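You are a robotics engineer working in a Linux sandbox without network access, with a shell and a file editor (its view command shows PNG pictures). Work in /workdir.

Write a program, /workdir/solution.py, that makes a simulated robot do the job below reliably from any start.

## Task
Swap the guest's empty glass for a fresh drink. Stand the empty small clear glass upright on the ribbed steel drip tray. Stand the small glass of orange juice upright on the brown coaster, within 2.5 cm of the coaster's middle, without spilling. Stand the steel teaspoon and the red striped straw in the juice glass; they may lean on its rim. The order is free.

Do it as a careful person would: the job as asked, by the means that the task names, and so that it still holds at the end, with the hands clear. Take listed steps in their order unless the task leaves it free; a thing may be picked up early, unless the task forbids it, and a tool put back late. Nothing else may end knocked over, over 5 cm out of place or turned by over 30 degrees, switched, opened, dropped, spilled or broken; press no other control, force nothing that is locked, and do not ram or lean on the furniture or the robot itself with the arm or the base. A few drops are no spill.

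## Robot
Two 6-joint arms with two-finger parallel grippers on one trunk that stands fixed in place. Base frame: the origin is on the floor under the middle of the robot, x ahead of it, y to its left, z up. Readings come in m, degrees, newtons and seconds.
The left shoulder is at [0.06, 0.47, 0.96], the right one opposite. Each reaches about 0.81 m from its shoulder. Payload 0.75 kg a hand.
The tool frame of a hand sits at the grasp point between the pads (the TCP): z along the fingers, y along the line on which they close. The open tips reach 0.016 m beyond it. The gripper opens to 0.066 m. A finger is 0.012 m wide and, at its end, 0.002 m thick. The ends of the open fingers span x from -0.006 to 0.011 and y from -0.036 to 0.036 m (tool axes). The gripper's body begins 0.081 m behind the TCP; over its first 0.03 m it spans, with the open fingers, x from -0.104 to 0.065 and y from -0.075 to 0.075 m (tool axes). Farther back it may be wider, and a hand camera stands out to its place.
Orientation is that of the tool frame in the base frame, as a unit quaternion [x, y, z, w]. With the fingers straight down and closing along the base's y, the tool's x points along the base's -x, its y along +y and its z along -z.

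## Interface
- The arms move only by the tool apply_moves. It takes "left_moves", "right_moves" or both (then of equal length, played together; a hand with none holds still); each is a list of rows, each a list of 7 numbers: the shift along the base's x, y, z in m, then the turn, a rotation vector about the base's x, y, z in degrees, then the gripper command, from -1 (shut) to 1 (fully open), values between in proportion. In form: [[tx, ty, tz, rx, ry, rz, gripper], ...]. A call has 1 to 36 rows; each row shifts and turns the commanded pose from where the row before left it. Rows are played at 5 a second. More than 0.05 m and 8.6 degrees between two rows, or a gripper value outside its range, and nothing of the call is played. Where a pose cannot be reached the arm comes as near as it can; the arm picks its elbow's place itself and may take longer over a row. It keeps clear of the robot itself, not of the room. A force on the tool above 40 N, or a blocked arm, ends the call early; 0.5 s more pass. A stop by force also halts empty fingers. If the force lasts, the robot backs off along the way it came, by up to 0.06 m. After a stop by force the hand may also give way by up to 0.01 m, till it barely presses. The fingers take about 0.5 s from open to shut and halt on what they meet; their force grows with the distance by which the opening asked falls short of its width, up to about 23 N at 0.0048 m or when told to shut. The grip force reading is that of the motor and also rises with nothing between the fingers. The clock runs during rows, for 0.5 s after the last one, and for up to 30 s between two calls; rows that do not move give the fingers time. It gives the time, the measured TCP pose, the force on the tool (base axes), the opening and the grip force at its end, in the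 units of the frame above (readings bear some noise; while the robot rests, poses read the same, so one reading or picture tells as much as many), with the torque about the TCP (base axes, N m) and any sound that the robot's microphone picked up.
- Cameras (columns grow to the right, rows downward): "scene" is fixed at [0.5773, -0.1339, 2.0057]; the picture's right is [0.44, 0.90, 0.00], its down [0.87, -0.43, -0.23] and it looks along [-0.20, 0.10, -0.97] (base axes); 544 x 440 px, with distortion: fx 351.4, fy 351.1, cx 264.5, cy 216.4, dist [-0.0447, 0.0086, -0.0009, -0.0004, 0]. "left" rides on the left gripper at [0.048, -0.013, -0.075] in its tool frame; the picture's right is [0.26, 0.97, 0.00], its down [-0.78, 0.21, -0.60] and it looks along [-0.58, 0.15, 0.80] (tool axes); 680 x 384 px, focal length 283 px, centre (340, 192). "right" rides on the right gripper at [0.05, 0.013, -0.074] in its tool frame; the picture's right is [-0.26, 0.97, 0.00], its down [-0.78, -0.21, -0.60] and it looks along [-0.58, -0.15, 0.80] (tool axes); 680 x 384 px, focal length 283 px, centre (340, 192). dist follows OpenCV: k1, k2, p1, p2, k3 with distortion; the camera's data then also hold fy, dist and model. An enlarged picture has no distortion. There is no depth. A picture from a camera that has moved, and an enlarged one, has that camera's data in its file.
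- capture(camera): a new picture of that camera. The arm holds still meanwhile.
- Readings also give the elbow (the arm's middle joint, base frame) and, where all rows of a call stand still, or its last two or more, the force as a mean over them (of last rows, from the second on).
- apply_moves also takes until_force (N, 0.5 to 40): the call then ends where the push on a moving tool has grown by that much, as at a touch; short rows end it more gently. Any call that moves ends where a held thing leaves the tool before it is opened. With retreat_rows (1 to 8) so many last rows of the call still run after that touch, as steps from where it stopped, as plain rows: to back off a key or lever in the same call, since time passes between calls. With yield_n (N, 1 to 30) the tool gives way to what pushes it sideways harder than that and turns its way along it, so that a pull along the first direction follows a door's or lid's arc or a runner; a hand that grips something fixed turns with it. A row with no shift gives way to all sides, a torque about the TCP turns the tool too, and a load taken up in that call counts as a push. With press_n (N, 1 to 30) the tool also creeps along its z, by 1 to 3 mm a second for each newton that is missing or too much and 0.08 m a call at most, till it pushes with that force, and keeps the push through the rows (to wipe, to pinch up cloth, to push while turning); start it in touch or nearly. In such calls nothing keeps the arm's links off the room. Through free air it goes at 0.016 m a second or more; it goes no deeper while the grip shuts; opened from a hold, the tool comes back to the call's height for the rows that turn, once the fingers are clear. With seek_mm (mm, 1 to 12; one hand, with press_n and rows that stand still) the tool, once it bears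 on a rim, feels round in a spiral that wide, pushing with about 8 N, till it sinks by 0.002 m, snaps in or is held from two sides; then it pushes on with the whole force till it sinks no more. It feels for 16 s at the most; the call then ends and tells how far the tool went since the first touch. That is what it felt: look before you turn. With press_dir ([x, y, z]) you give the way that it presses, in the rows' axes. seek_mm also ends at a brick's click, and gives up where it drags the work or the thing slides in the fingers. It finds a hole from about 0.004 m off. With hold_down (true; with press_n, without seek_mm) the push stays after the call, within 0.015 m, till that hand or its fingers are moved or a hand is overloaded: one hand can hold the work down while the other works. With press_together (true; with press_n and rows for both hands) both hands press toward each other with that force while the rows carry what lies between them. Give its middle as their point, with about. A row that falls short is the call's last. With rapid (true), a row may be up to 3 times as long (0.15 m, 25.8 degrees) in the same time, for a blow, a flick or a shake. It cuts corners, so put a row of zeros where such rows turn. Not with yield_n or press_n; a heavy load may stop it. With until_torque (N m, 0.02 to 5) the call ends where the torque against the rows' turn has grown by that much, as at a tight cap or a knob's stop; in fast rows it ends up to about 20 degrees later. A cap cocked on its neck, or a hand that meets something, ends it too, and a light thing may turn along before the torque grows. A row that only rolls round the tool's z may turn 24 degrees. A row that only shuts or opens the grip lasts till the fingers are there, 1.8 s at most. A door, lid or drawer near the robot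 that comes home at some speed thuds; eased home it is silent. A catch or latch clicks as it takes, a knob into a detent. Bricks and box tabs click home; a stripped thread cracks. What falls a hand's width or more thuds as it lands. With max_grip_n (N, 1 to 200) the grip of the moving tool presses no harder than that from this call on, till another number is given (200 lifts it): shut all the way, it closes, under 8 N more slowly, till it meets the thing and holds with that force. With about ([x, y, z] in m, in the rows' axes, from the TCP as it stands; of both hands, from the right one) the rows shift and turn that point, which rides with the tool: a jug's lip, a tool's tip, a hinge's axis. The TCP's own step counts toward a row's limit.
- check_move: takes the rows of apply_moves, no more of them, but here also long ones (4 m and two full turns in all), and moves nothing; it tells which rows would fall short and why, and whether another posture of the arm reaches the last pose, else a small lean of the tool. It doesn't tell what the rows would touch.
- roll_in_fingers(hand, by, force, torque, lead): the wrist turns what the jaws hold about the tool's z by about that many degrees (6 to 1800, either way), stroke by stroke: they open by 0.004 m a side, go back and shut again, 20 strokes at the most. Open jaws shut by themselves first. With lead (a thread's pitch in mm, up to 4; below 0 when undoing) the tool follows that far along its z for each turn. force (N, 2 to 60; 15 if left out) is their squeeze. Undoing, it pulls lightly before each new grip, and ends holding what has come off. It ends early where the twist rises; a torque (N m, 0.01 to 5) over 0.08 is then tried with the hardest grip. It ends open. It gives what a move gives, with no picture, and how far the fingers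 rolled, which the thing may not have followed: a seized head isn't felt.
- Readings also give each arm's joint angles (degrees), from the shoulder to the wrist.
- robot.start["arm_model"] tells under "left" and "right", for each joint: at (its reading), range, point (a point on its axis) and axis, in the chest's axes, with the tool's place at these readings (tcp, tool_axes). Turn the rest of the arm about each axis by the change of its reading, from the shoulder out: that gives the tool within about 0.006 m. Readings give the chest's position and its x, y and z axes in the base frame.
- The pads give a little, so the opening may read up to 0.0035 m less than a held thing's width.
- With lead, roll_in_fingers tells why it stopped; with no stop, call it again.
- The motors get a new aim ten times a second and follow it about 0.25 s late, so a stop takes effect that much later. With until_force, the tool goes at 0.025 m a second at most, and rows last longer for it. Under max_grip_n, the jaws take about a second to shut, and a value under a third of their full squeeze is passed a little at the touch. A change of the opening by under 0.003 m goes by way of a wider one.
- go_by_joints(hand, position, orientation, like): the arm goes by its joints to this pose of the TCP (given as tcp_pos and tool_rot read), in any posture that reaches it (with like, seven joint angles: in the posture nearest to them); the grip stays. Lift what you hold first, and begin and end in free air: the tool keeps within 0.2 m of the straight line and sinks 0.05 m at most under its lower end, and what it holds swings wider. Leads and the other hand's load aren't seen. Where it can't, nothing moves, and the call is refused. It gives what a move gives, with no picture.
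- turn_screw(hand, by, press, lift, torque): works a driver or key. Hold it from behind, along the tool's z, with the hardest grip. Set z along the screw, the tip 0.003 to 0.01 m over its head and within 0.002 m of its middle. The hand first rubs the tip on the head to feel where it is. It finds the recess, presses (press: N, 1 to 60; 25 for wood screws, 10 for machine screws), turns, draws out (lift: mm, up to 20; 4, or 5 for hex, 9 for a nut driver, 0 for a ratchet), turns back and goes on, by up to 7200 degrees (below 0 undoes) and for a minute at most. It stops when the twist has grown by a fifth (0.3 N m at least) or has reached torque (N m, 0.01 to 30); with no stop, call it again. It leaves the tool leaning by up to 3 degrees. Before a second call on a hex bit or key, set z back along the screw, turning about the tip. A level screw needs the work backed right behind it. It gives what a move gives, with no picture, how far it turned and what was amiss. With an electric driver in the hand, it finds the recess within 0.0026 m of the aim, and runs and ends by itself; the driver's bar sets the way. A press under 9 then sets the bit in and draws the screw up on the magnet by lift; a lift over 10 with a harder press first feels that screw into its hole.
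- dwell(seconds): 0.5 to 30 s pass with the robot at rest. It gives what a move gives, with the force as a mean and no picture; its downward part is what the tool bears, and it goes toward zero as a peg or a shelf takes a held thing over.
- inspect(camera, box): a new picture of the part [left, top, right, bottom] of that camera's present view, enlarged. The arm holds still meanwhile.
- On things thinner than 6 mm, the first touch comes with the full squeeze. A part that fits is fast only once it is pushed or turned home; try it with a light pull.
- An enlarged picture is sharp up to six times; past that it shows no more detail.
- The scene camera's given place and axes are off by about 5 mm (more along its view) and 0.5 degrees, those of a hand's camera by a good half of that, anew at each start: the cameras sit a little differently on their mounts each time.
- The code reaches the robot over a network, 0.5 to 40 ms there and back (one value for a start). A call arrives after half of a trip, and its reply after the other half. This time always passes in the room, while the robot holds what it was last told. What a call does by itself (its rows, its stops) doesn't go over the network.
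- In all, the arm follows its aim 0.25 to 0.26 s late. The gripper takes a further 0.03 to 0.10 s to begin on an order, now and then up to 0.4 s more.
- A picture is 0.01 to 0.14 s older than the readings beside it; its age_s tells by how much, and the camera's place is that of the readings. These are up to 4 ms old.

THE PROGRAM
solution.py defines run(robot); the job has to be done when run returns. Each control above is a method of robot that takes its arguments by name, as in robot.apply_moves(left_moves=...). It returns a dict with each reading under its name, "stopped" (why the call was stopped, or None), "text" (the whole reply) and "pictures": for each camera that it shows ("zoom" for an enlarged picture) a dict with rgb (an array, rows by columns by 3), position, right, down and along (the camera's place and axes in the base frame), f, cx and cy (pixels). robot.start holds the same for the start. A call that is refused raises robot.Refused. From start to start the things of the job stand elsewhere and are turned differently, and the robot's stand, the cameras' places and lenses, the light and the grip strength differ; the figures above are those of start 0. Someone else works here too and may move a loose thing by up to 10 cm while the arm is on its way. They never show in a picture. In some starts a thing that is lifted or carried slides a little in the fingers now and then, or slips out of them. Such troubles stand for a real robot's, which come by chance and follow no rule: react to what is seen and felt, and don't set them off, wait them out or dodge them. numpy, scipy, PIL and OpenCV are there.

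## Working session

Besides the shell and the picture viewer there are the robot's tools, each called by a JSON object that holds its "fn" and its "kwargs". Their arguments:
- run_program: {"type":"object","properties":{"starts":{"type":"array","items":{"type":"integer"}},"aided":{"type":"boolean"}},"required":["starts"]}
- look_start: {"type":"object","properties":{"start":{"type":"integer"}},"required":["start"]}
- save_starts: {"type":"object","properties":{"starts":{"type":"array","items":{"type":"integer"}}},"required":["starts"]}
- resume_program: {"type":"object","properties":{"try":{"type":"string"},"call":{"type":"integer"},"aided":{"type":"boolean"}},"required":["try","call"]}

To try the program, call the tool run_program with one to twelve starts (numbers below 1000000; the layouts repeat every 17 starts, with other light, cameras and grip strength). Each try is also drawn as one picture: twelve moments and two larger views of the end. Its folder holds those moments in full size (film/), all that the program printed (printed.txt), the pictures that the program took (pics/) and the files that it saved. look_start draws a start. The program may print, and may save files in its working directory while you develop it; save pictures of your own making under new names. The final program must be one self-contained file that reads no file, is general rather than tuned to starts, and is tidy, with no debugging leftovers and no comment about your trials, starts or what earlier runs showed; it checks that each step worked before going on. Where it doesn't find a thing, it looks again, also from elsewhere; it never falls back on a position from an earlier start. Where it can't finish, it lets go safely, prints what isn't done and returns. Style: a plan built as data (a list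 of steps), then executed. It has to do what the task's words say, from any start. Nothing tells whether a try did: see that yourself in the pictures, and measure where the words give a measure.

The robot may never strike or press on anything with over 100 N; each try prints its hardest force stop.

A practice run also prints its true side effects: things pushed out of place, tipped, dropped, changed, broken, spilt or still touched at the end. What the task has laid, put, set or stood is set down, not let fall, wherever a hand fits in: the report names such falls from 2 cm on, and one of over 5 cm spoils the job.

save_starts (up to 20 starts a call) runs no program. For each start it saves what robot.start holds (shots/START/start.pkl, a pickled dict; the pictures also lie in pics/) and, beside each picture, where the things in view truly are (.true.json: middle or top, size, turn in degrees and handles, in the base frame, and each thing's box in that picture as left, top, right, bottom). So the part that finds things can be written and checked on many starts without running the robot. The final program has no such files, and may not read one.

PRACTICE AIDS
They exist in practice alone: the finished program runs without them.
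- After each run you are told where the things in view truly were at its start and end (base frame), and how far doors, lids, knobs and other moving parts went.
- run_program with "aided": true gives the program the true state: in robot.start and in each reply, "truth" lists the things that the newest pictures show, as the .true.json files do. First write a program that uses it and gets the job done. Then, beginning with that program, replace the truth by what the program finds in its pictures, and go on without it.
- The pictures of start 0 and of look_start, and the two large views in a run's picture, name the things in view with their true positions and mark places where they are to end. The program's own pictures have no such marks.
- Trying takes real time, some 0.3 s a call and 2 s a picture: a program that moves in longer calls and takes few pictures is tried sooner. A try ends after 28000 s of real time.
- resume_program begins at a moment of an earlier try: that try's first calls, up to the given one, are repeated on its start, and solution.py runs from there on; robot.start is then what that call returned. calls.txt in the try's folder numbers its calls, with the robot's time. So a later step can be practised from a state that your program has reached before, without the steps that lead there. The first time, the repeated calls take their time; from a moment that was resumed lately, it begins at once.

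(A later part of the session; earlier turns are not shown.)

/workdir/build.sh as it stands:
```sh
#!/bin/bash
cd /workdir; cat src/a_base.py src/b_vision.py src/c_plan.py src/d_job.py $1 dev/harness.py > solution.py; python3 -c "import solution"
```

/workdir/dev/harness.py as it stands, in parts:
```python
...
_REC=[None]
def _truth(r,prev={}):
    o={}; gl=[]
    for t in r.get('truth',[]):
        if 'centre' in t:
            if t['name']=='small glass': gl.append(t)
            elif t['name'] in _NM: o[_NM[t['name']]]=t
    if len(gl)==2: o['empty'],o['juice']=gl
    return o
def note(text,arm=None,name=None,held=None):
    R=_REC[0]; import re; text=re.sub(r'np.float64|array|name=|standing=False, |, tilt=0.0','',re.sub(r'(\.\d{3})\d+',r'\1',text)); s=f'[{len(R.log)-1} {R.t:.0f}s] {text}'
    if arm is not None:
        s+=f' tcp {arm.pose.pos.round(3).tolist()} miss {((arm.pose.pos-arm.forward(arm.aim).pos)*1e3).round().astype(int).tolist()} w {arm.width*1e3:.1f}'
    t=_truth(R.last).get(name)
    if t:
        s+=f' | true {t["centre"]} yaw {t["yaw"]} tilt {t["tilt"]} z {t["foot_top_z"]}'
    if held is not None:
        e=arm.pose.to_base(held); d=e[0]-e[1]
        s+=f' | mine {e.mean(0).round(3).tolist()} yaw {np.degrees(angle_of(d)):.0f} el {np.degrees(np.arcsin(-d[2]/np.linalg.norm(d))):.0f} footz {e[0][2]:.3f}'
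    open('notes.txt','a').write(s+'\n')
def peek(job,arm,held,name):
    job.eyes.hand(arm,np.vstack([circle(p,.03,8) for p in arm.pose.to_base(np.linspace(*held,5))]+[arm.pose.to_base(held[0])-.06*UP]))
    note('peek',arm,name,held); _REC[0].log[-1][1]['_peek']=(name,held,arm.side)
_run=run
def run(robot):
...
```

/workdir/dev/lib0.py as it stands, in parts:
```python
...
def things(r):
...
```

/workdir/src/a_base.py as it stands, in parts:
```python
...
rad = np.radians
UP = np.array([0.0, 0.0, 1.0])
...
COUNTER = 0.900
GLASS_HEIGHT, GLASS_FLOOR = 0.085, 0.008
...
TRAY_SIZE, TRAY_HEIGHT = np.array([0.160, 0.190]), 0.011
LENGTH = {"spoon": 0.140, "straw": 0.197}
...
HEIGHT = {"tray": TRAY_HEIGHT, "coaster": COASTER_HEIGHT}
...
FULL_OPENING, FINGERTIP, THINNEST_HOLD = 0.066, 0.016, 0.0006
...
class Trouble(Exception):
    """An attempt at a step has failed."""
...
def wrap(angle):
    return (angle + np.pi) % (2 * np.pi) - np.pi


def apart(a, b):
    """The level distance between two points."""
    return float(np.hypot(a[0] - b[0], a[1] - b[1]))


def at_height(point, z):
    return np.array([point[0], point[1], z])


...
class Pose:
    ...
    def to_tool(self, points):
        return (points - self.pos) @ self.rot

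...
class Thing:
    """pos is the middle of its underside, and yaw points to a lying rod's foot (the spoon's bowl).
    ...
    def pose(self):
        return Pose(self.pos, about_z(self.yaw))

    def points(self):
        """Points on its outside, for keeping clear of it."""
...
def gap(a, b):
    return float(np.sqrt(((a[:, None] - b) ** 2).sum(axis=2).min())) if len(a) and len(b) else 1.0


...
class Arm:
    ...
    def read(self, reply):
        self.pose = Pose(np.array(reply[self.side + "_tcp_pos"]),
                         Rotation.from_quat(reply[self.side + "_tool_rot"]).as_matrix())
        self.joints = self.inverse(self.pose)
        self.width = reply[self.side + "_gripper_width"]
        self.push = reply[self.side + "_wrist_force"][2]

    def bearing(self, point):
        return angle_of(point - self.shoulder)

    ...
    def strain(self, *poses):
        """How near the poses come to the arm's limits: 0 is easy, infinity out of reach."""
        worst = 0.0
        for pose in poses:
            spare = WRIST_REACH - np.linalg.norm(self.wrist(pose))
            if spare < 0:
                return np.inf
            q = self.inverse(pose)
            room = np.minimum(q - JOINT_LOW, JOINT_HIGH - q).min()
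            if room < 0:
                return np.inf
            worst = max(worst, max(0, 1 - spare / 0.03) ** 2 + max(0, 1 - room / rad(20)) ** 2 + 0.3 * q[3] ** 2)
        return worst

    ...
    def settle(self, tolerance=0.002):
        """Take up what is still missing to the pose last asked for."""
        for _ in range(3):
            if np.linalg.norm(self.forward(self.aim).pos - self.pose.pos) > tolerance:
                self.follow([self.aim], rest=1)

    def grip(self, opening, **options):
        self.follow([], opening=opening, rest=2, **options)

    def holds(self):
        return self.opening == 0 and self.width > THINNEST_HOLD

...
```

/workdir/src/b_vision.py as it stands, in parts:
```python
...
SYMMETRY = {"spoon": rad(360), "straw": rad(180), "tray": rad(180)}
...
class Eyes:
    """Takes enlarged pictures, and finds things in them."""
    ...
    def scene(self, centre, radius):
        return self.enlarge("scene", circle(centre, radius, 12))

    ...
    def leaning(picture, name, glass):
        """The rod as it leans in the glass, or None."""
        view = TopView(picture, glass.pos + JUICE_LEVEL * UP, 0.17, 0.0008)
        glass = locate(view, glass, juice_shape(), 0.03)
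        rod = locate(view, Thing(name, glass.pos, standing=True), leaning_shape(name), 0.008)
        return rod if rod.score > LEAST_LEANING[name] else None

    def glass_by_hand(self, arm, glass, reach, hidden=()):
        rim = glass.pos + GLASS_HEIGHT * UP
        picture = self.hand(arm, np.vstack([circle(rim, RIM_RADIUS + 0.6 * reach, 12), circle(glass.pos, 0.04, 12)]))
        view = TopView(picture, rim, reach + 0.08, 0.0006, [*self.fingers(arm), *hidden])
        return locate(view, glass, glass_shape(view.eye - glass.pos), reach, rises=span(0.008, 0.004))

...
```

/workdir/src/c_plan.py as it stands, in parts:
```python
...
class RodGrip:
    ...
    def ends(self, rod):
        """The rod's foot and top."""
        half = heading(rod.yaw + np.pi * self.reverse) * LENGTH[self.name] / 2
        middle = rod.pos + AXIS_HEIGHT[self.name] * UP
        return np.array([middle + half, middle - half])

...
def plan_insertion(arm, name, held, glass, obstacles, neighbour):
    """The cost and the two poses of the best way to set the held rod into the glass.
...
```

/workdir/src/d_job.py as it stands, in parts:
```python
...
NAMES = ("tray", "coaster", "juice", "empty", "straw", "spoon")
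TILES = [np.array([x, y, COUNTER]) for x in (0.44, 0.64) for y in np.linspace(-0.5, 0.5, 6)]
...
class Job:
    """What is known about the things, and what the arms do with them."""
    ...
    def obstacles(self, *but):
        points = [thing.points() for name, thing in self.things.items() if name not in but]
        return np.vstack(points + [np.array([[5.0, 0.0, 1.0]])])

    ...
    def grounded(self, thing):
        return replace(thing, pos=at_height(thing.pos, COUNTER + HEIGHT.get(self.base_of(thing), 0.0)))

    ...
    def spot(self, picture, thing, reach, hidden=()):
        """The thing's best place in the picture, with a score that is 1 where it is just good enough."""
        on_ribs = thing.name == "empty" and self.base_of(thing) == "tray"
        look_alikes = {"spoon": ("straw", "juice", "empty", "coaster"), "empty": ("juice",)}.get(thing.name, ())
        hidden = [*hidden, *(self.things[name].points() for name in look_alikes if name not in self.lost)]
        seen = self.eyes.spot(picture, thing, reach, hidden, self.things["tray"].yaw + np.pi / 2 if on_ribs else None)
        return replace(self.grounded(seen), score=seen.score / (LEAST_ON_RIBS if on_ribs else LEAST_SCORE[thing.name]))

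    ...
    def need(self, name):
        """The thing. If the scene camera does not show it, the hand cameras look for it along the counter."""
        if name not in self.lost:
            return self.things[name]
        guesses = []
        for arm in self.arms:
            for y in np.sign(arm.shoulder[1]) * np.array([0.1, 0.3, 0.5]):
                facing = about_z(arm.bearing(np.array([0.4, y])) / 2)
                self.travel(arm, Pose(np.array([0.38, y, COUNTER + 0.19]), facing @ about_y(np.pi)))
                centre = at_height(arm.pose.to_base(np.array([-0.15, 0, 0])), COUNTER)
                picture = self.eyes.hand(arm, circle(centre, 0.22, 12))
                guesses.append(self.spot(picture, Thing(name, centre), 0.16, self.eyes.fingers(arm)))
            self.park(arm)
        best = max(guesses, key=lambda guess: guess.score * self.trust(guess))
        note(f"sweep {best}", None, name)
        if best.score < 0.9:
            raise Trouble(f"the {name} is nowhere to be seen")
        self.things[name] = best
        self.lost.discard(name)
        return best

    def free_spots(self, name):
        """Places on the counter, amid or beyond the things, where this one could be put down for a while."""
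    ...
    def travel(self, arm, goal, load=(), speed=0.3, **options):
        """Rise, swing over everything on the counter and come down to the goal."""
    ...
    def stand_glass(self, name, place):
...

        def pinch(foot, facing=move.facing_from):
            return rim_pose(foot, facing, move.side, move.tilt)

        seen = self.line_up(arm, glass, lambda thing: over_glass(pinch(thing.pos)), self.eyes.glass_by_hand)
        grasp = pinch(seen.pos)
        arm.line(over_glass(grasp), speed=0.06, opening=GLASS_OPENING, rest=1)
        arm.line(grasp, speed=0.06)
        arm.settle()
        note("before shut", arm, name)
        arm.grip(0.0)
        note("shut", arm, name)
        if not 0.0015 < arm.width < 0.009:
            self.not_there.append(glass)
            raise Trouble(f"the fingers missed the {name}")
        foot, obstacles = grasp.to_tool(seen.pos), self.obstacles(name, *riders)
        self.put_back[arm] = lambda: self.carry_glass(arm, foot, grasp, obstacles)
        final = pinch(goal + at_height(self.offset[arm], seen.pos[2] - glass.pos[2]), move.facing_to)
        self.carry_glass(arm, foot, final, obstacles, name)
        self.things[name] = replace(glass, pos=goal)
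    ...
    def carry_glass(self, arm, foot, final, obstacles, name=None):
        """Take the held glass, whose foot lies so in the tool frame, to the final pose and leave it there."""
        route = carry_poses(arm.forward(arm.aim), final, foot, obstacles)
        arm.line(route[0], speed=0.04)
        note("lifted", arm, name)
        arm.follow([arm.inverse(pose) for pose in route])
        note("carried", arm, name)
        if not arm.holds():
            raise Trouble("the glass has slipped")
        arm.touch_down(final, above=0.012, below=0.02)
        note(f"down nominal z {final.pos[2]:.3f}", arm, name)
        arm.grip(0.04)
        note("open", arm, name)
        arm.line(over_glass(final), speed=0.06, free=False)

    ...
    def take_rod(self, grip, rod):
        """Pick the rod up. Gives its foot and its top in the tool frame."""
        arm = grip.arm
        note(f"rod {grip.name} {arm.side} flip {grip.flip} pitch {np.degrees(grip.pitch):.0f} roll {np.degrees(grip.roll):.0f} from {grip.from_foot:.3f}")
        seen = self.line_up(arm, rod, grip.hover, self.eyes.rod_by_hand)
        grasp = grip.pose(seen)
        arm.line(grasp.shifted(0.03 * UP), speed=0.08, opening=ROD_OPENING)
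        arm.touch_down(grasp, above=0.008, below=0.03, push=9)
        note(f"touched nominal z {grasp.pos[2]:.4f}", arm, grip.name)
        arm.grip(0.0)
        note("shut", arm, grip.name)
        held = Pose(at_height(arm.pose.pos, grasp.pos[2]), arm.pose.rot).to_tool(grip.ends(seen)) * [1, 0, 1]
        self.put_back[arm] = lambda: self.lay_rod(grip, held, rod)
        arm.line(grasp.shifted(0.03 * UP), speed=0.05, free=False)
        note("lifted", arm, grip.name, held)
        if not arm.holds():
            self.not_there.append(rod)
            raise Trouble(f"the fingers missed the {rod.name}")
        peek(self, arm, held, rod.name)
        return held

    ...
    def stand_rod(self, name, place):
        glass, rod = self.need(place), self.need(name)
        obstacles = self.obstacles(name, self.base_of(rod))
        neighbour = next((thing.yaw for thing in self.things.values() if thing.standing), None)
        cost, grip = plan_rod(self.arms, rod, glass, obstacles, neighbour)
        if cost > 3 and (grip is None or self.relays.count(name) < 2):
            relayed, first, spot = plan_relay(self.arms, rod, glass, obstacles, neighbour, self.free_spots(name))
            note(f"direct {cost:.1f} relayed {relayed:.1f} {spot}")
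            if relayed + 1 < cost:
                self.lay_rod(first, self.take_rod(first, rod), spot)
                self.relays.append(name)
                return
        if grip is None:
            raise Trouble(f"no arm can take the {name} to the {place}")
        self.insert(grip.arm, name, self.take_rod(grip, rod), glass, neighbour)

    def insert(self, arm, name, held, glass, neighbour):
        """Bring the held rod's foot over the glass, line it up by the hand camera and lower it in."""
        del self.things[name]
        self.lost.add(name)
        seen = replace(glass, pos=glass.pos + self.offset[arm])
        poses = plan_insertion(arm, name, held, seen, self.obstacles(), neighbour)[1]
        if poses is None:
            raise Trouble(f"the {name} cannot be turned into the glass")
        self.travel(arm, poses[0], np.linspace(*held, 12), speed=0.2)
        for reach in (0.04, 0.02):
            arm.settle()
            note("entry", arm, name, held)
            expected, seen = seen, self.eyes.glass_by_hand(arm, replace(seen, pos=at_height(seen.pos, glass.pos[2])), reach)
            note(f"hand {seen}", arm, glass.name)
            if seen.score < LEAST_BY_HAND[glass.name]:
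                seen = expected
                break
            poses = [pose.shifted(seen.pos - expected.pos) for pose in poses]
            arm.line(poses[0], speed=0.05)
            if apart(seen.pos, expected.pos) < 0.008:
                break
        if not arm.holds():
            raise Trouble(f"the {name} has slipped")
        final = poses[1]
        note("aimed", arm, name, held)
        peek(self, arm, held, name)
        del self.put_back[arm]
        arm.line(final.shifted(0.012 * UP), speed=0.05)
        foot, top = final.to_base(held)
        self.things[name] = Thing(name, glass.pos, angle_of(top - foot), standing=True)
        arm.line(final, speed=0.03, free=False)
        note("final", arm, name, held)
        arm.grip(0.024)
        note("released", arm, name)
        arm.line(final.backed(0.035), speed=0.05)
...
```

View /tmp/m.png

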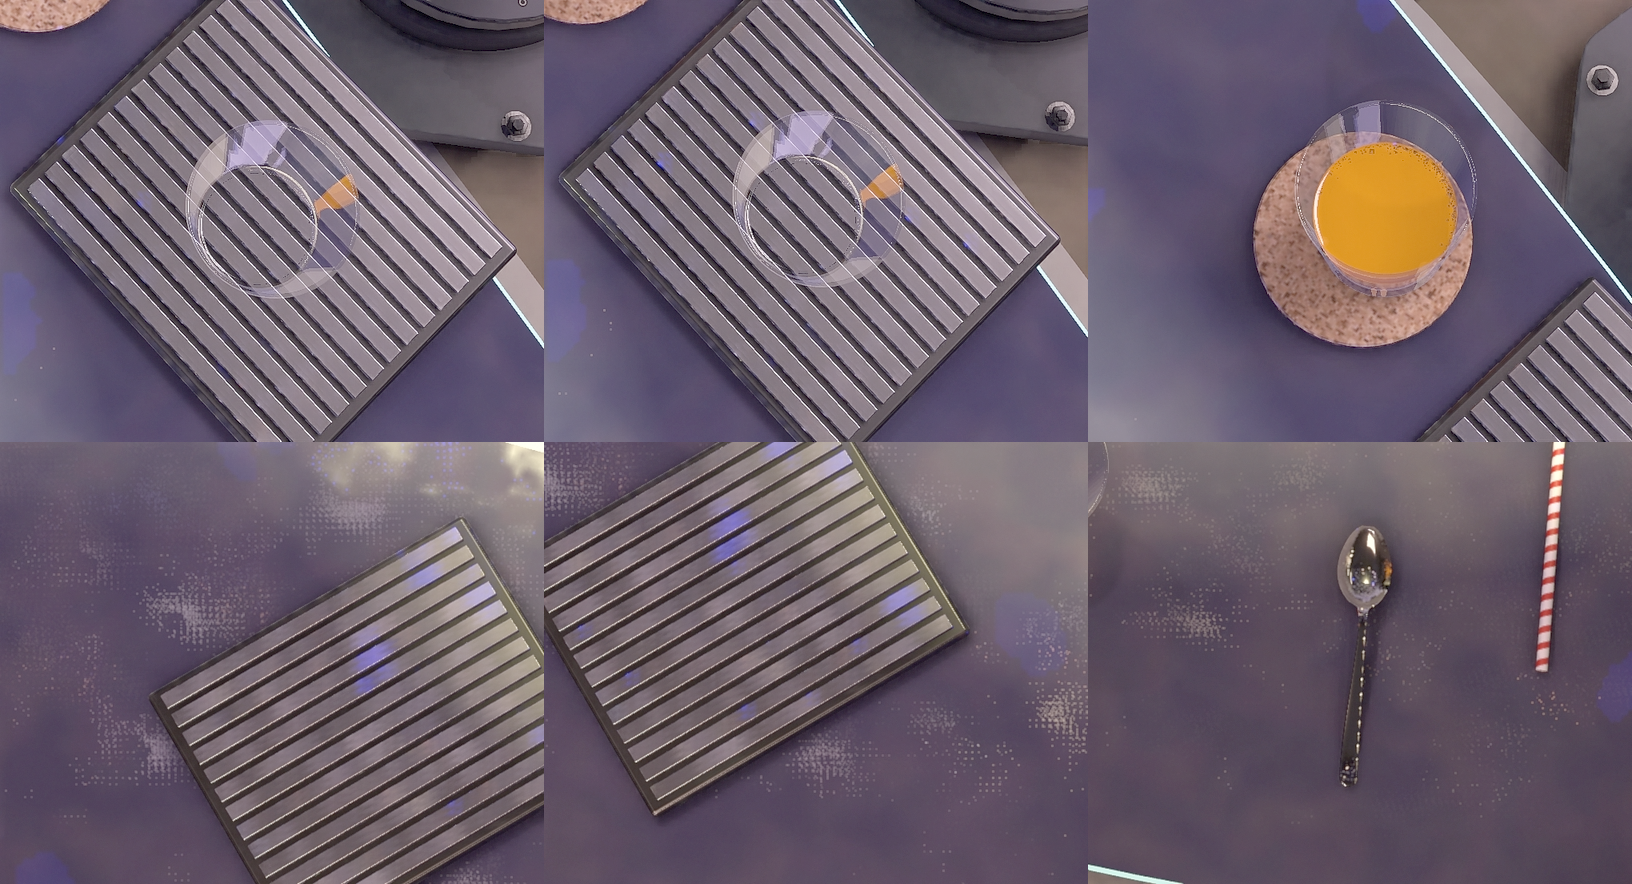

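```bash
cd /workdir && python3 - <<'E'
s=open('src/a_base.py').read()
s=s.replace("max(0, 1 - spare / 0.03) ** 2 +","4 * max(0, 1 - spare / 0.04) ** 2 +")
s=s.replace('''        for _ in range(3):
            if self.push > 2:''','''        for _ in range(2):
            if self.push > 5:''')
open('src/a_base.py','w').write(s)
s=open('src/d_job.py').read()
s=s.replace("arm.bearing(np.array([0.4, y])) / 2","arm.bearing(np.array([0.4, y, COUNTER])) / 2")
s=s.replace('''("straw", "juice", "empty", "coaster")''','''("straw", "juice", "empty", "coaster", "tray")''')
s=s.replace('''        return replace(self.grounded(seen), score=''','''        if thing.name == "empty" and "juice" not in self.lost and apart(seen.pos, self.things["juice"].pos) < 0.065:
            seen.score = 0.0
        return replace(self.grounded(seen), score=''')
a=s.index('        for reach in (0.04, 0.02):\n            arm.settle()'); b=s.index('        if not arm.holds():\n            raise Trouble(f"the {name} has slipped")')
s=s[:a]+'''        arm.settle()
        note("entry", arm, name, held)
        at_entry(self, arm, name, held, glass, poses)
'''+s[b:]
s=s.replace('''        note("aimed", arm, name, held)
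        peek(self, arm, held, name)
''','').replace("        peek(self, arm, held, rod.name)\n","")
s=s.replace('''        self.insert(grip.arm, name, self.take_rod''','''        rehearse(self, grip, rod, glass, neighbour)
        self.insert(grip.arm, name, self.take_rod''')
open('src/d_job.py','w').write(s)
s=open('dev/harness.py').read()
a=s.index('def peek('); b=s.index('_run=run')
s=s[:a]+'''def tag(**k): _REC[0].log[-1][1]['_tag']=k
'''+s[b:]
s=s.replace("s=f'[{len(R.log)-1} {R.t:.0f}s] {text}'","import time; s=f'[{len(R.log)-1} {R.t:.0f}s c{time.process_time():.0f}] {text}'")
open('dev/harness.py','w').write(s)
E
cat > dev/collect.py <<'E'
def _plain(t): return dict(name=t.name,pos=t.pos.copy(),yaw=t.yaw,standing=t.standing,score=t.score,tilt=t.tilt)
def at_entry(job,arm,name,held,glass,poses):
    job.eyes.scene(glass.pos+.11*UP,.11); tag(kind='entry',name=name,held=held,side=arm.side,glass=glass.pos,offset=job.offset[arm],pose=(arm.pose.pos,arm.pose.rot),aim=(poses[0].pos,poses[0].rot))
def rehearse(job,grip,rod,glass,neighbour):
    arm=grip.arm; held=grip.pose(rod).to_tool(grip.ends(rod)); seen=replace(glass,pos=glass.pos+job.offset[arm])
    poses=plan_insertion(arm,rod.name,held,seen,job.obstacles(rod.name),neighbour)[1]
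    job.travel(arm,poses[0],opening=FULL_OPENING); arm.settle()
    f=job.eyes.glass_by_hand(arm,seen,.035); tag(kind='rehearsal',name=rod.name,side=arm.side,seen=_plain(f),glass=glass.pos,pose=(arm.pose.pos,arm.pose.rot),held=held)
    note(f'rehearsal {f}',arm,'juice')
_close=Job.close_up
def close_up(s,thing,reach=.03):
    f=_close(s,thing,reach); tag(kind='close',thing=_plain(thing),found=_plain(f),things={n:_plain(t) for n,t in s.things.items()}); return f
Job.close_up=close_up
_hand=Eyes.hand
def hand(s,arm,points):
    p=_hand(s,arm,points); _REC[0].log[-1][1]['_arm']=(arm.side,arm.pose.pos,arm.pose.rot,arm.width); return p
Eyes.hand=hand
_rodh=Eyes.rod_by_hand
def rodh(s,arm,rod,reach):
    f=_rodh(s,arm,rod,reach); tag(kind='rod',thing=_plain(rod),found=_plain(f),reach=reach); return f
Eyes.rod_by_hand=rodh
_glh=Eyes.glass_by_hand
def glh(s,arm,g,reach):
    f=_glh(s,arm,g,reach); tag(kind='glass',thing=_plain(g),found=_plain(f),reach=reach); return f
Eyes.glass_by_hand=glh
def _tt():
    return {n:(Thing(n,at_height(t['centre'],t['foot_top_z'][0]),rad(t['yaw'])*(n in SYMMETRY)),t) for n,t in _truth(_REC[0].last).items()}
def look(s):
    first=not s.things
    if first:
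        for c in TILES: s.eyes.scene(c,.2); tag(kind='tile',centre=c)
    else: s.eyes.scene(np.array([.5,0,.9]),.5)
    T=_tt()
    for n in NAMES:
        t,raw=T[n]
        if n in LENGTH and raw['foot_top_z'][1]>.97:
            if not(s.things[n].standing and s.things[n].score) or n=='spoon':
                g=s.things['juice']; f=s.eyes.leaning(s.eyes.scene(g.pos+GLASS_HEIGHT*UP,.13),n,g); tag(kind='lean',name=n,glass=g.pos); note(f'lean {f}',None,n)
                s.things[n]=f or replace(s.things[n],score=.1)
            s.lost.discard(n); continue
        t=s.grounded(t)
        if not first and n in s.things and not s.things[n].standing and s.things[n].score and apart(s.true[n],t.pos)<.003: s.lost.discard(n); continue
        f=s.close_up(t); bad=apart(f.pos,t.pos)>.025 or abs(np.sin(f.yaw-t.yaw))>.2 or (n=='spoon' and abs(wrap(f.yaw-t.yaw))>1)
        note(f'look {"BAD " if bad else "WEAK " if f.score<1.05 else ""}{f}',None,n)
        s.things[n]=replace(t,score=.1) if bad else f; s.lost.discard(n); s.__dict__.setdefault('true',{})[n]=t.pos
        if first and (n in HEIGHT or n in LENGTH): s.footprint=np.vstack([s.footprint,t.points()[:,:2]])
    if first:
        s.close_up(s.grounded(Thing('empty',s.things['tray'].pos)))
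        rng=np.random.default_rng(int(abs(s.arms[0].pose.pos[0])*1e4)); sp=[t for t in s.free_spots('empty') if t.pos[1]>-.1 and t.pos[0]<.56 and gap(t.points(),s.obstacles('empty'))>.04 and apart(t.pos,s.things['empty'].pos)>.1]
        s.spotpos=sp[rng.integers(len(sp))].pos if sp else None
Job.look=look
_sg=Job.stand_glass
def sg(s,name,place):
    if name=='empty' and s.spotpos is not None:
        real=s.things['tray']; p,s.spotpos=s.spotpos,None; need=s.need
        s.need=lambda n: replace(real,pos=p-TRAY_HEIGHT*UP) if n=='tray' else need(n)
        try: _sg(s,name,place)
        finally: s.need=need
        for c in sorted(TILES,key=lambda c:apart(c,p))[:2]: s.eyes.scene(c,.2); tag(kind='tile2',centre=c)
        s.close_up(s.grounded(Thing('empty',s.things['coaster'].pos)))
    else: _sg(s,name,place)
PLAN=[replace(p,do=sg) if p.do is _sg else p for p in PLAN]
E
./build.sh dev/collect.py; python3 dev/plantest2.py | cut -c1-200
```

```text
0 cam[ 0.58 -0.13  2.01] glass [0.499 0.14 ]: spoon [f1 r c9.5 p10 r7] | straw [f0 r c3.9 p30 r7] [f1 r c8.0 p30 r14] | 
1 cam[0.37 0.32 2.08] glass [0.46  0.144]: spoon  | straw [f0 r c1.8 p30 r0] [f1 r c2.5 p30 r0] | 
2 cam[ 0.48 -0.01  1.98] glass [0.46  0.256]: spoon [f0 l c2.4 p30 r-7] [f1 l c5.6 p30 r-14] | straw  | 
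3 cam[0.66 0.43 1.89] glass [0.41  0.264]: spoon [f0 l c9.0 p10 r-21] [f1 l c9.3 p10 r-21] | straw  | 
4 cam[0.4  0.31 2.11] glass [0.46  0.156]: spoon [f1 r c10.9 p20 r-14] | straw [f0 r c2.2 p20 r0] [f1 r c2.5 p30 r0] | 
5 cam[0.31 0.28 2.08] glass [ 0.46  -0.014]: spoon [f1 r c4.4 p10 r-7] | straw [f0 r c0.6 p20 r0] [f1 r c1.7 p30 r0] | 
6 cam[0.17 0.25 2.08] glass [0.46  0.093]: spoon [f0 r c3.0 p20 r0] [f1 r c5.2 p30 r7] | straw [f0 r c1.2 p20 r0] [f1 r c2.3 p0 r0] | 
7 cam[0.48 0.08 1.93] glass [0.41  0.021]: spoon  | straw [f0 r c0.7 p20 r0] [f1 r c1.3 p20 r0] | 
8 cam[0.38 0.36 1.97] glass [ 0.41  -0.003]: spoon [f0 r c9.7 p10 r-21] [f1 r c7.3 p10 r-14] | straw [f0 r c0.6 p20 r0] [f1 r c1.3 p30 r0] | 
9 cam[ 0.36 -0.11  1.9 ] glass [0.41  0.178]: spoon [f0 l c3.3 p30 r0] [f1 r c9.3 p20 r14] | straw [f0 r c1.8 p20 r0] [f1 r c2.3 p20 r0] | 
10 cam[0.62 0.39 1.96] glass [0.585 0.14 ]: spoon  | straw  | 
11 cam[0.57 0.17 1.97] glass [0.46  0.249]: spoon  | straw  | 
12 cam[0.78 0.27 2.23] glass [0.375 0.14 ]: spoon [f1 r c12.3 p10 r-21] | straw [f0 r c1.4 p10 r0] [f1 r c2.2 p30 r0] | 
13 cam[0.16 0.04 2.1 ] glass [ 0.46  -0.045]: spoon [f0 r c0.7 p20 r0] [f1 r c2.2 p30 r0] | straw [f0 r c0.6 p20 r0] [f1 r c1.3 p30 r0] | 
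14 cam[ 0.37 -0.34  1.95] glass [ 0.41 -0.03]: spoon [f0 r c0.8 p20 r0] [f1 r c1.5 p30 r0] | straw [f0 r c0.4 p20 r0] [f1 r c4.7 p30 r-14] | 
15 cam[0.49 0.02 2.12] glass [ 0.46  -0.006]: spoon [f0 r c1.2 p10 r0] [f1 r c1.5 p20 r0] | straw [f0 r c0.7 p20 r0] [f1 r c1.3 p10 r0] | 
16 cam[0.56 0.2  2.02] glass [0.46  0.135]: spoon [f0 r c3.4 p30 r0] [f1 r c4.8 p30 r7] | straw [f0 r c1.8 p20 r0] [f1 r c2.3 p20 r0] | 
```

{"fn": "run_program", "kwargs": {"starts": [32,33,34,35,36,37,38,39,41,42,44,45], "aided": true}}

```text
start 32: the program ran to its end; ended at 153 s after 118 calls; force stops 0; side effects: none; picture: runs/009_start32/film.png
truly, at the start (base frame, m): small glass middle [0.46, -0.006, 0.949], turned -90.0 degrees; steel drip tray middle [0.473, 0.198, 0.905], turned -171.0 degrees; small glass middle [0.501, -0.133, 0.943], turned 121.0 degrees; coaster middle [0.46, -0.006, 0.903], turned -90.0 degrees; teaspoon middle [0.569, -0.286, 0.907], turned -13.0 degrees; small glass top [0.501, -0.133, 0.908], turned 121.0 degrees; paper straw middle [0.551, -0.407, 0.903], turned -48.0 degrees
truly, at the end (base frame, m): small glass middle [0.468, 0.186, 0.954], turned -76.0 degrees; steel drip tray middle [0.473, 0.198, 0.905], turned -171.0 degrees; small glass middle [0.457, -0.001, 0.949], turned 159.0 degrees; coaster middle [0.461, -0.006, 0.903], turned -90.0 degrees; teaspoon middle [0.454, 0.016, 0.971], turned -92.0 degrees; small glass top [0.457, -0.001, 0.914], turned 159.0 degrees; paper straw middle [0.422, -0.008, 0.997], turned -6.0 degrees
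all done

start 33: the program ran to its end; ended at 234 s after 166 calls; force stops 0; side effects: none; picture: runs/009_start33/film.png
truly, at the start (base frame, m): small glass middle [0.46, 0.135, 0.949], turned -90.0 degrees; steel drip tray middle [0.547, 0.433, 0.905], turned -178.0 degrees; small glass middle [0.426, 0.012, 0.943], turned 52.0 degrees; coaster middle [0.46, 0.135, 0.903], turned -90.0 degrees; teaspoon middle [0.528, -0.073, 0.907], turned 1.0 degrees; small glass top [0.426, 0.012, 0.908], turned 52.0 degrees; paper straw middle [0.508, -0.354, 0.903], turned -138.0 degrees
truly, at the end (base frame, m): small glass middle [0.549, 0.428, 0.954], turned -79.0 degrees; steel drip tray middle [0.547, 0.433, 0.905], turned -178.0 degrees; small glass middle [0.455, 0.131, 0.949], turned 40.0 degrees; coaster middle [0.459, 0.133, 0.903], turned -90.0 degrees; teaspoon middle [0.443, 0.118, 0.97], turned 34.0 degrees; small glass top [0.455, 0.131, 0.914], turned 40.0 degrees; paper straw middle [0.466, 0.114, 1.006], turned -65.0 degrees
stand the teaspoon in the juice: the right arm stopped: stopped in row 10 (right hand): the held thing left the tool; the commanded pose is now the measured one
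all done

start 34: the program ran to its end; ended at 200 s after 144 calls; force stops 0; side effects: none; picture: runs/009_start34/film.png
truly, at the start (base frame, m): small glass middle [0.499, 0.14, 0.949], turned -90.0 degrees; steel drip tray middle [0.404, 0.347, 0.905], turned -178.0 degrees; small glass middle [0.466, 0.025, 0.943], turned -66.0 degrees; coaster middle [0.499, 0.14, 0.903], turned -90.0 degrees; teaspoon middle [0.51, -0.19, 0.907], turned -96.0 degrees; small glass top [0.466, 0.025, 0.908], turned -66.0 degrees; paper straw middle [0.68, -0.281, 0.903], turned 139.0 degrees
truly, at the end (base frame, m): small glass middle [0.424, 0.347, 0.954], turned -98.0 degrees; steel drip tray middle [0.404, 0.347, 0.905], turned -178.0 degrees; small glass middle [0.494, 0.135, 0.949], turned -70.0 degrees; coaster middle [0.499, 0.14, 0.903], turned -90.0 degrees; teaspoon middle [0.499, 0.119, 0.97], turned 100.0 degrees; small glass top [0.494, 0.135, 0.914], turned -70.0 degrees; paper straw middle [0.463, 0.115, 0.999], turned -127.0 degrees
stand the teaspoon in the juice: the spoon is not under the hand
all done

start 35: the program ran to its end; ended at 238 s after 174 calls; force stops 0; side effects: none; picture: runs/009_start35/film.png
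truly, at the start (base frame, m): small glass middle [0.46, 0.144, 0.949], turned -90.0 degrees; steel drip tray middle [0.614, 0.279, 0.905], turned -174.0 degrees; small glass middle [0.435, -0.067, 0.943], turned -152.0 degrees; coaster middle [0.46, 0.144, 0.903], turned -90.0 degrees; teaspoon middle [0.596, -0.103, 0.907], turned -151.0 degrees; small glass top [0.435, -0.067, 0.908], turned -152.0 degrees; paper straw middle [0.529, -0.282, 0.903], turned -118.0 degrees
truly, at the end (base frame, m): small glass middle [0.63, 0.276, 0.954], turned -30.0 degrees; steel drip tray middle [0.614, 0.279, 0.905], turned -174.0 degrees; small glass middle [0.463, 0.14, 0.949], turned -126.0 degrees; coaster middle [0.461, 0.143, 0.903], turned -90.0 degrees; teaspoon middle [0.465, 0.12, 0.971], turned 123.0 degrees; small glass top [0.463, 0.14, 0.914], turned -126.0 degrees; paper straw middle [0.431, 0.126, 0.995], turned -143.0 degrees
stand the empty glass on the drip tray: the empty has moved
all done

start 36: the program ran to its end; ended at 212 s after 160 calls; force stops 0; side effects: none; picture: runs/009_start36/film.png
truly, at the start (base frame, m): small glass middle [0.46, 0.256, 0.949], turned -90.0 degrees; steel drip tray middle [0.552, 0.464, 0.905], turned 44.0 degrees; small glass middle [0.516, 0.079, 0.943], turned -48.0 degrees; coaster middle [0.46, 0.256, 0.903], turned -90.0 degrees; teaspoon middle [0.5, -0.014, 0.907], turned 0.0 degrees; small glass top [0.516, 0.079, 0.908], turned -48.0 degrees; paper straw middle [0.552, -0.2, 0.903], turned 51.0 degrees
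truly, at the end (base frame, m): small glass middle [0.537, 0.445, 0.954], turned -78.0 degrees; steel drip tray middle [0.552, 0.464, 0.905], turned 44.0 degrees; small glass middle [0.457, 0.243, 0.949], turned -56.0 degrees; coaster middle [0.461, 0.255, 0.903], turned -90.0 degrees; teaspoon middle [0.473, 0.256, 0.972], turned -112.0 degrees; paper straw middle [0.481, 0.257, 0.999], turned 21.0 degrees
stand the teaspoon in the juice: the spoon has moved
all done

start 37: the program ran to its end; ended at 246 s after 188 calls; force stops 0; side effects: none; picture: runs/009_start37/film.png
truly, at the start (base frame, m): small glass middle [0.41, 0.264, 0.949], turned -90.0 degrees; steel drip tray middle [0.449, 0.495, 0.905], turned 136.0 degrees; small glass middle [0.395, 0.162, 0.943], turned -106.0 degrees; coaster middle [0.41, 0.264, 0.903], turned -90.0 degrees; teaspoon middle [0.472, -0.003, 0.907], turned 37.0 degrees; small glass top [0.395, 0.162, 0.908], turned -106.0 degrees; paper straw middle [0.495, -0.137, 0.903], turned -5.0 degrees
truly, at the end (base frame, m): small glass middle [0.459, 0.484, 0.954], turned -55.0 degrees; steel drip tray middle [0.449, 0.495, 0.905], turned 136.0 degrees; small glass middle [0.409, 0.265, 0.949], turned -98.0 degrees; coaster middle [0.41, 0.263, 0.903], turned -90.0 degrees; teaspoon middle [0.425, 0.259, 0.97], turned 148.0 degrees; small glass top [0.409, 0.265, 0.914], turned -98.0 degrees; paper straw middle [0.437, 0.243, 0.996], turned 158.0 degrees
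all done

start 38: the program ran to its end; ended at 252 s after 184 calls; force stops 0; side effects: none; picture: runs/009_start38/film.png
truly, at the start (base frame, m): small glass middle [0.46, 0.156, 0.949], turned -90.0 degrees; steel drip tray middle [0.525, 0.368, 0.905], turned 152.0 degrees; small glass middle [0.418, -0.017, 0.943], turned -60.0 degrees; coaster middle [0.46, 0.156, 0.903], turned -90.0 degrees; teaspoon middle [0.544, -0.14, 0.907], turned 137.0 degrees; small glass top [0.418, -0.017, 0.908], turned -60.0 degrees; paper straw middle [0.557, -0.302, 0.903], turned -44.0 degrees
truly, at the end (base frame, m): small glass middle [0.531, 0.354, 0.954], turned -85.0 degrees; steel drip tray middle [0.525, 0.368, 0.905], turned 152.0 degrees; small glass middle [0.456, 0.151, 0.949], turned -68.0 degrees; coaster middle [0.461, 0.155, 0.903], turned -90.0 degrees; teaspoon middle [0.44, 0.146, 0.97], turned 14.0 degrees; small glass top [0.457, 0.151, 0.914], turned -68.0 degrees; paper straw middle [0.457, 0.121, 1.008], turned 82.0 degrees
all done

start 39: the program ran to its end; ended at 249 s after 174 calls; force stops 1, the hardest at 40 N; side effects: none; picture: runs/009_start39/film.png
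truly, at the start (base frame, m): small glass middle [0.46, -0.014, 0.949], turned -90.0 degrees; steel drip tray middle [0.612, 0.231, 0.905], turned 88.0 degrees; small glass middle [0.577, -0.159, 0.943], turned 12.0 degrees; coaster middle [0.46, -0.014, 0.903], turned -90.0 degrees; teaspoon middle [0.541, -0.301, 0.907], turned 173.0 degrees; small glass top [0.577, -0.159, 0.908], turned 12.0 degrees; paper straw middle [0.594, -0.365, 0.903], turned -2.0 degrees
truly, at the end (base frame, m): small glass middle [0.619, 0.213, 0.954], turned -67.0 degrees; steel drip tray middle [0.612, 0.231, 0.905], turned 88.0 degrees; small glass middle [0.47, -0.012, 0.949], turned 43.0 degrees; coaster middle [0.461, -0.014, 0.903], turned -90.0 degrees; teaspoon middle [0.489, -0.017, 0.971], turned -169.0 degrees; small glass top [0.47, -0.012, 0.914], turned 43.0 degrees; paper straw middle [0.485, -0.041, 1.0], turned 118.0 degrees
stand the straw in the juice: the right arm stopped: stopped in row 2 (right hand): the force on the tool passed its limit at 40 N (the readings are from after the stop); the commanded pose is now the measured one
all done

start 41: the program ran to its end; ended at 274 s after 203 calls; force stops 0; side effects: none; picture: runs/009_start41/film.png
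truly, at the start (base frame, m): small glass middle [0.41, 0.021, 0.949], turned -90.0 degrees; steel drip tray middle [0.429, 0.212, 0.905], turned 2.0 degrees; small glass middle [0.391, -0.158, 0.943], turned -67.0 degrees; coaster middle [0.41, 0.021, 0.903], turned -90.0 degrees; teaspoon middle [0.56, -0.218, 0.907], turned -123.0 degrees; small glass top [0.391, -0.158, 0.908], turned -67.0 degrees; paper straw middle [0.541, -0.324, 0.903], turned 173.0 degrees
truly, at the end (base frame, m): small glass middle [0.449, 0.21, 0.954], turned -20.0 degrees; steel drip tray middle [0.429, 0.212, 0.905], turned 2.0 degrees; small glass middle [0.414, 0.023, 0.949], turned -53.0 degrees; coaster middle [0.411, 0.022, 0.903], turned -90.0 degrees; teaspoon middle [0.427, 0.036, 0.971], turned -115.0 degrees; paper straw middle [0.445, 0.0, 1.0], turned -34.0 degrees
stand the empty glass on the drip tray: the empty has moved
stand the teaspoon in the juice: the right arm stopped: stopped in row 4 (right hand): the held thing left the tool; the commanded pose is now the measured one
all done

start 42: the program ran to its end; ended at 281 s after 190 calls; force stops 0; side effects: none; picture: runs/009_start42/film.png
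truly, at the start (base frame, m): small glass middle [0.41, -0.003, 0.949], turned -90.0 degrees; steel drip tray middle [0.464, 0.318, 0.905], turned 148.0 degrees; small glass middle [0.387, -0.23, 0.943], turned 146.0 degrees; coaster middle [0.41, -0.003, 0.903], turned -90.0 degrees; teaspoon middle [0.573, -0.197, 0.907], turned 140.0 degrees; small glass top [0.387, -0.23, 0.908], turned 146.0 degrees; paper straw middle [0.569, -0.413, 0.903], turned -14.0 degrees
truly, at the end (base frame, m): small glass middle [0.475, 0.301, 0.954], turned -58.0 degrees; steel drip tray middle [0.464, 0.318, 0.905], turned 148.0 degrees; small glass middle [0.404, 0.0, 0.949], turned 178.0 degrees; coaster middle [0.41, -0.003, 0.903], turned -90.0 degrees; teaspoon middle [0.423, -0.003, 0.97], turned -170.0 degrees; small glass top [0.404, 0.0, 0.914], turned 178.0 degrees; paper straw middle [0.426, -0.025, 1.001], turned 138.0 degrees
stand the teaspoon in the juice: the right arm stopped: stopped in row 9 (right hand): the held thing left the tool; the commanded pose is now the measured one
all done

start 44: the program ran to its end; ended at 450 s after 321 calls; force stops 0; side effects: none; picture: runs/009_start44/film.png
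truly, at the start (base frame, m): small glass middle [0.585, 0.14, 0.949], turned -90.0 degrees; steel drip tray middle [0.603, 0.42, 0.905], turned 153.0 degrees; small glass middle [0.469, -0.084, 0.943], turned 70.0 degrees; coaster middle [0.585, 0.14, 0.903], turned -90.0 degrees; teaspoon middle [0.64, -0.144, 0.907], turned -157.0 degrees; small glass top [0.469, -0.084, 0.908], turned 70.0 degrees; paper straw middle [0.592, -0.286, 0.903], turned -128.0 degrees
truly, at the end (base frame, m): small glass middle [0.615, 0.413, 0.954], turned -49.0 degrees; steel drip tray middle [0.603, 0.42, 0.905], turned 153.0 degrees; small glass middle [0.585, 0.14, 0.949], turned 118.0 degrees; coaster middle [0.586, 0.14, 0.903], turned -90.0 degrees; teaspoon middle [0.64, -0.144, 0.907], turned -157.0 degrees; small glass top [0.585, 0.14, 0.914], turned 118.0 degrees; paper straw middle [0.618, -0.286, 0.903], turned 178.0 degrees
stand the juice on the coaster: the juice has moved
stand the juice on the coaster: the fingers missed the juice
stand the juice on the coaster: the fingers missed the juice
stand the juice on the coaster: the fingers missed the juice
stand the juice on the coaster: the fingers missed the juice
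stand the juice on the coaster: the juice has moved
stand the juice on the coaster: the fingers missed the juice
stand the teaspoon in the juice: no arm can take the spoon to the juice
stand the teaspoon in the juice: no arm can take the spoon to the juice
stand the teaspoon in the juice: no arm can take the spoon to the juice
stand the teaspoon in the juice: no arm can take the spoon to the juice
stand the teaspoon in the juice: no arm can take the spoon to the juice
stand the teaspoon in the juice: no arm can take the spoon to the juice
stand the teaspoon in the juice: no arm can take the spoon to the juice
stand the teaspoon in the juice: no arm can take the spoon to the juice
not done: stand the teaspoon in the juice
not done: stand the straw in the juice

start 45: the program ran to its end; ended at 269 s after 203 calls; force stops 0; side effects: none; picture: runs/009_start45/film.png
truly, at the start (base frame, m): small glass middle [0.46, 0.249, 0.949], turned -90.0 degrees; steel drip tray middle [0.607, 0.442, 0.905], turned -154.0 degrees; small glass middle [0.588, 0.089, 0.943], turned -5.0 degrees; coaster middle [0.46, 0.249, 0.903], turned -90.0 degrees; teaspoon middle [0.539, -0.075, 0.907], turned -105.0 degrees; small glass top [0.588, 0.089, 0.908], turned -5.0 degrees; paper straw middle [0.534, -0.227, 0.903], turned 5.0 degrees
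truly, at the end (base frame, m): small glass middle [0.601, 0.434, 0.954], turned -80.0 degrees; steel drip tray middle [0.607, 0.442, 0.905], turned -154.0 degrees; small glass middle [0.467, 0.236, 0.949], turned -9.0 degrees; coaster middle [0.46, 0.248, 0.903], turned -90.0 degrees; teaspoon middle [0.464, 0.219, 0.97], turned 79.0 degrees; small glass top [0.467, 0.236, 0.914], turned -9.0 degrees; paper straw middle [0.444, 0.262, 0.996], turned 115.0 degrees
all done
```

```bash
cd /workdir; cat > n.sh <<'E'
#!/bin/bash
# n.sh run start [grep args]
sed "s/Thing//; s/pos=//; s/yaw=(0.0), //; s/, tilt=(0.0)//; s/stopped in row//" runs/$1_start$2/notes.txt | cut -c1-${W:-230}
E
chmod +x n.sh; W=200 ./n.sh 009 44 | sed -n '/glass juice/,$p' | grep -v "look ('[tcse]\|before shut" | head -42; grep -h "BAD\|WEAK\|lean None" runs/009_start*/notes.txt | cut -c1-200
```

```text
[43 37s c3] glass juice left side 1 tilt 52
[45 44s c3] hand ('juice', ([ 0.482, -0.119,  0.896]), score=0.379) tcp [0.445, -0.021, 1.013] miss [-2, 0, -10] w 66.2 | true [0.469, -0.084, 0.943] yaw 70.0 tilt 0 z [0.9, 0.985]
[45 44s c3] TROUBLE the juice has moved | true [0.469, -0.084, 0.943] yaw 70.0 tilt 0 z [0.9, 0.985]
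[47 50s c3] glass juice left side 1 tilt 52
[49 57s c4] hand ('juice', ([ 0.453, -0.097,  0.9  ]), score=0.387) tcp [0.446, -0.02, 1.012] miss [-1, 0, -11] w 66.2 | true [0.469, -0.084, 0.943] yaw 70.0 tilt 0 z [0.9, 0.985]
[51 58s c4] hand ('juice', ([ 0.457, -0.101,  0.892]), score=0.403) tcp [0.435, -0.036, 1.02] miss [0, 0, -3] w 66.2 | true [0.469, -0.084, 0.943] yaw 70.0 tilt 0 z [0.9, 0.985]
[57 69s c4] shut tcp [0.479, -0.078, 0.977] miss [-4, -4, 6] w 14.3 | true [0.467, -0.083, 0.944] yaw 67.0 tilt 4 z [0.898, 0.991]
[57 69s c4] TROUBLE the fingers missed the juice | true [0.467, -0.083, 0.944] yaw 67.0 tilt 4 z [0.898, 0.991]
[60 76s c4] glass juice left side 1 tilt 52
[62 83s c4] hand ('juice', ([ 0.485, -0.116,  0.9  ]), score=0.366) tcp [0.438, -0.04, 1.01] miss [-1, 0, -13] w 66.2 | true [0.469, -0.085, 0.943] yaw 69.0 tilt 0 z [0.9, 0.985]
[64 84s c4] hand ('juice', ([ 0.471, -0.104,  0.9  ]), score=0.496) tcp [0.467, -0.055, 1.017] miss [0, 0, -5] w 66.2 | true [0.469, -0.085, 0.943] yaw 69.0 tilt 0 z [0.9, 0.985]
[66 85s c4] hand ('juice', ([ 0.463, -0.117,  0.892]), score=0.398) tcp [0.455, -0.044, 1.017] miss [1, -1, -5] w 66.2 | true [0.469, -0.085, 0.943] yaw 69.0 tilt 0 z [0.9, 0.985]
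[73 97s c4] shut tcp [0.486, -0.092, 0.976] miss [-3, -2, 4] w 23.6 | true [0.472, -0.089, 0.944] yaw 71.0 tilt 3 z [0.899, 0.989]
[73 97s c4] TROUBLE the fingers missed the juice | true [0.472, -0.089, 0.944] yaw 71.0 tilt 3 z [0.899, 0.989]
[77 105s c4] look ('juice', ([ 0.473, -0.087,  0.9  ]), score=1.850) | true [0.473, -0.092, 0.943] yaw 71.0 tilt 0 z [0.9, 0.985]
[77 105s c4] glass juice left side 1 tilt 52
[79 112s c5] hand ('juice', ([ 0.492, -0.124,  0.9  ]), score=0.402) tcp [0.443, -0.046, 1.011] miss [0, 0, -12] w 65.7 | true [0.473, -0.092, 0.943] yaw 71.0 tilt 0 z [0.9, 0.985]
[81 113s c5] hand ('juice', ([ 0.475, -0.11 ,  0.9  ]), score=0.463) tcp [0.475, -0.063, 1.018] miss [0, 0, -4] w 65.7 | true [0.473, -0.092, 0.943] yaw 71.0 tilt 0 z [0.9, 0.985]
[83 114s c5] hand ('juice', ([ 0.478, -0.114,  0.9  ]), score=0.384) tcp [0.458, -0.05, 1.017] miss [1, -2, -6] w 65.7 | true [0.473, -0.092, 0.943] yaw 71.0 tilt 0 z [0.9, 0.985]
[86 118s c5] shut tcp [0.503, -0.087, 0.981] miss [-1, 0, 1] w 9.4 | true [0.491, -0.099, 0.945] yaw 89.0 tilt 6 z [0.897, 0.993]
[86 118s c5] TROUBLE the fingers missed the juice | true [0.491, -0.099, 0.945] yaw 89.0 tilt 6 z [0.897, 0.993]
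[90 125s c5] look ('juice', ([ 0.488, -0.1  ,  0.9  ]), score=1.826) | true [0.488, -0.104, 0.943] yaw 88.0 tilt 0 z [0.9, 0.985]
[90 125s c5] glass juice left side -1 tilt 52
[92 132s c5] hand ('juice', ([ 0.478, -0.116,  0.896]), score=0.386) tcp [0.422, -0.085, 1.012] miss [0, 1, -11] w 66.2 | true [0.488, -0.104, 0.943] yaw 88.0 tilt 0 z [0.9, 0.985]
[96 137s c5] shut tcp [0.446, -0.133, 0.977] miss [1, 0, 1] w 9.2 | true [0.486, -0.105, 0.944] yaw 87.0 tilt 2 z [0.899, 0.988]
[96 137s c5] TROUBLE the fingers missed the juice | true [0.486, -0.105, 0.944] yaw 87.0 tilt 2 z [0.899, 0.988]
[99 145s c5] glass juice left side -1 tilt 52
[101 152s c5] hand ('juice', ([ 0.497, -0.16 ,  0.904]), score=0.397) tcp [0.422, -0.081, 1.013] miss [-1, 0, -10] w 66.0 | true [0.488, -0.105, 0.943] yaw 86.0 tilt 0 z [0.9, 0.985]
[103 153s c6] hand ('juice', ([ 0.505, -0.173,  0.904]), score=0.265) tcp [0.443, -0.127, 1.021] miss [0, -1, -6] w 66.0 | true [0.488, -0.105, 0.943] yaw 86.0 tilt 0 z [0.9, 0.985]
[103 153s c6] TROUBLE the juice has moved | true [0.488, -0.105, 0.943] yaw 86.0 tilt 0 z [0.9, 0.985]
[105 159s c6] glass juice left side -1 tilt 52
[107 166s c6] hand ('juice', ([ 0.477, -0.118,  0.896]), score=0.387) tcp [0.422, -0.082, 1.013] miss [-2, 0, -10] w 66.0 | true [0.488, -0.105, 0.943] yaw 86.0 tilt 0 z [0.9, 0.985]
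[110 170s c6] shut tcp [0.445, -0.134, 0.976] miss [1, 1, 1] w 9.7 | true [0.484, -0.106, 0.943] yaw 89.0 tilt 2 z [0.9, 0.987]
[110 170s c6] TROUBLE the fingers missed the juice | true [0.484, -0.106, 0.943] yaw 89.0 tilt 2 z [0.9, 0.987]
[113 178s c6] glass juice left side -1 tilt 52
[115 185s c6] hand ('juice', ([ 0.493, -0.158,  0.904]), score=0.386) tcp [0.422, -0.084, 1.012] miss [-1, -1, -11] w 65.6 | true [0.486, -0.106, 0.943] yaw 88.0 tilt 0 z [0.9, 0.985]
[117 186s c6] hand ('juice', ([ 0.49 , -0.138,  0.892]), score=0.271) tcp [0.438, -0.124, 1.022] miss [-1, 0, -4] w 65.6 | true [0.486, -0.106, 0.943] yaw 88.0 tilt 0 z [0.9, 0.985]
[119 187s c6] hand ('juice', ([ 0.49 , -0.15 ,  0.908]), score=0.358) tcp [0.436, -0.105, 1.007] miss [1, -1, -8] w 65.6 | true [0.486, -0.106, 0.943] yaw 88.0 tilt 0 z [0.9, 0.985]
[124 193s c6] shut tcp [0.453, -0.16, 0.987] miss [0, 1, 1] w 5.6 | true [0.497, -0.138, 0.944] yaw 57.0 tilt 3 z [0.899, 0.989]
[125 195s c7] lifted tcp [0.452, -0.154, 0.994] miss [-1, 0, -15] w 4.4 | true [0.493, -0.136, 0.946] yaw 56.0 tilt 4 z [0.9, 0.993]
[126 200s c7] carried tcp [0.57, 0.088, 1.008] miss [0, -1, -2] w 4.5 | true [0.583, 0.139, 0.951] yaw 118.0 tilt 4 z [0.906, 0.996]
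[130 203s c7] down nominal z 0.994 tcp [0.57, 0.088, 1.005] miss [0, 0, 1] w 4.5 | true [0.585, 0.141, 0.949] yaw 118.0 tilt 1 z [0.906, 0.992]
[20 9s c2] look WEAK Thing('spoon', pos=([ 0.566, -0.295,  0.9  ]), yaw=(-0.244), score=0.709) | true [0.569, -0.286, 0.907] yaw -13.0 tilt 0 z [0.9, 0.914]
[106 126s c11] look WEAK Thing('spoon', pos=([ 0.454, -0.048,  0.9  ]), yaw=(0.034), score=0.835) | true [0.468, -0.043, 0.908] yaw 5.0 tilt 176 z [0.897, 0.919]
[165 234s c20] lean None | true [0.466, 0.114, 1.006] yaw -65.0 tilt 98 z [0.917, 1.096]
[71 77s c4] look WEAK Thing('empty', pos=([0.627, 0.272, 0.911]), yaw=(0.0), score=1.008) | true [0.63, 0.276, 0.954] yaw -30.0 tilt 0 z [0.911, 0.996]
[18 10s c1] look BAD Thing('empty', pos=([0.432, 0.004, 0.906]), yaw=(0.0), score=1.403) | true [0.41, 0.021, 0.949] yaw -90.0 tilt 0 z [0.906, 0.991]
[106 131s c10] look WEAK Thing('spoon', pos=([ 0.608, -0.235,  0.9  ]), yaw=(2.740), score=1.034) | true [0.608, -0.236, 0.908] yaw 155.0 tilt 176 z [0.897, 0.919]
[133 177s c15] look WEAK Thing('spoon', pos=([ 0.483, -0.243,  0.9  ]), yaw=(-0.820), score=0.909) | true [0.484, -0.244, 0.908] yaw -47.0 tilt 176 z [0.897, 0.919]
[18 7s c1] look BAD Thing('empty', pos=([0.56 , 0.159, 0.906]), yaw=(0.0), score=1.430) | true [0.585, 0.14, 0.949] yaw -90.0 tilt 0 z [0.906, 0.991]
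```

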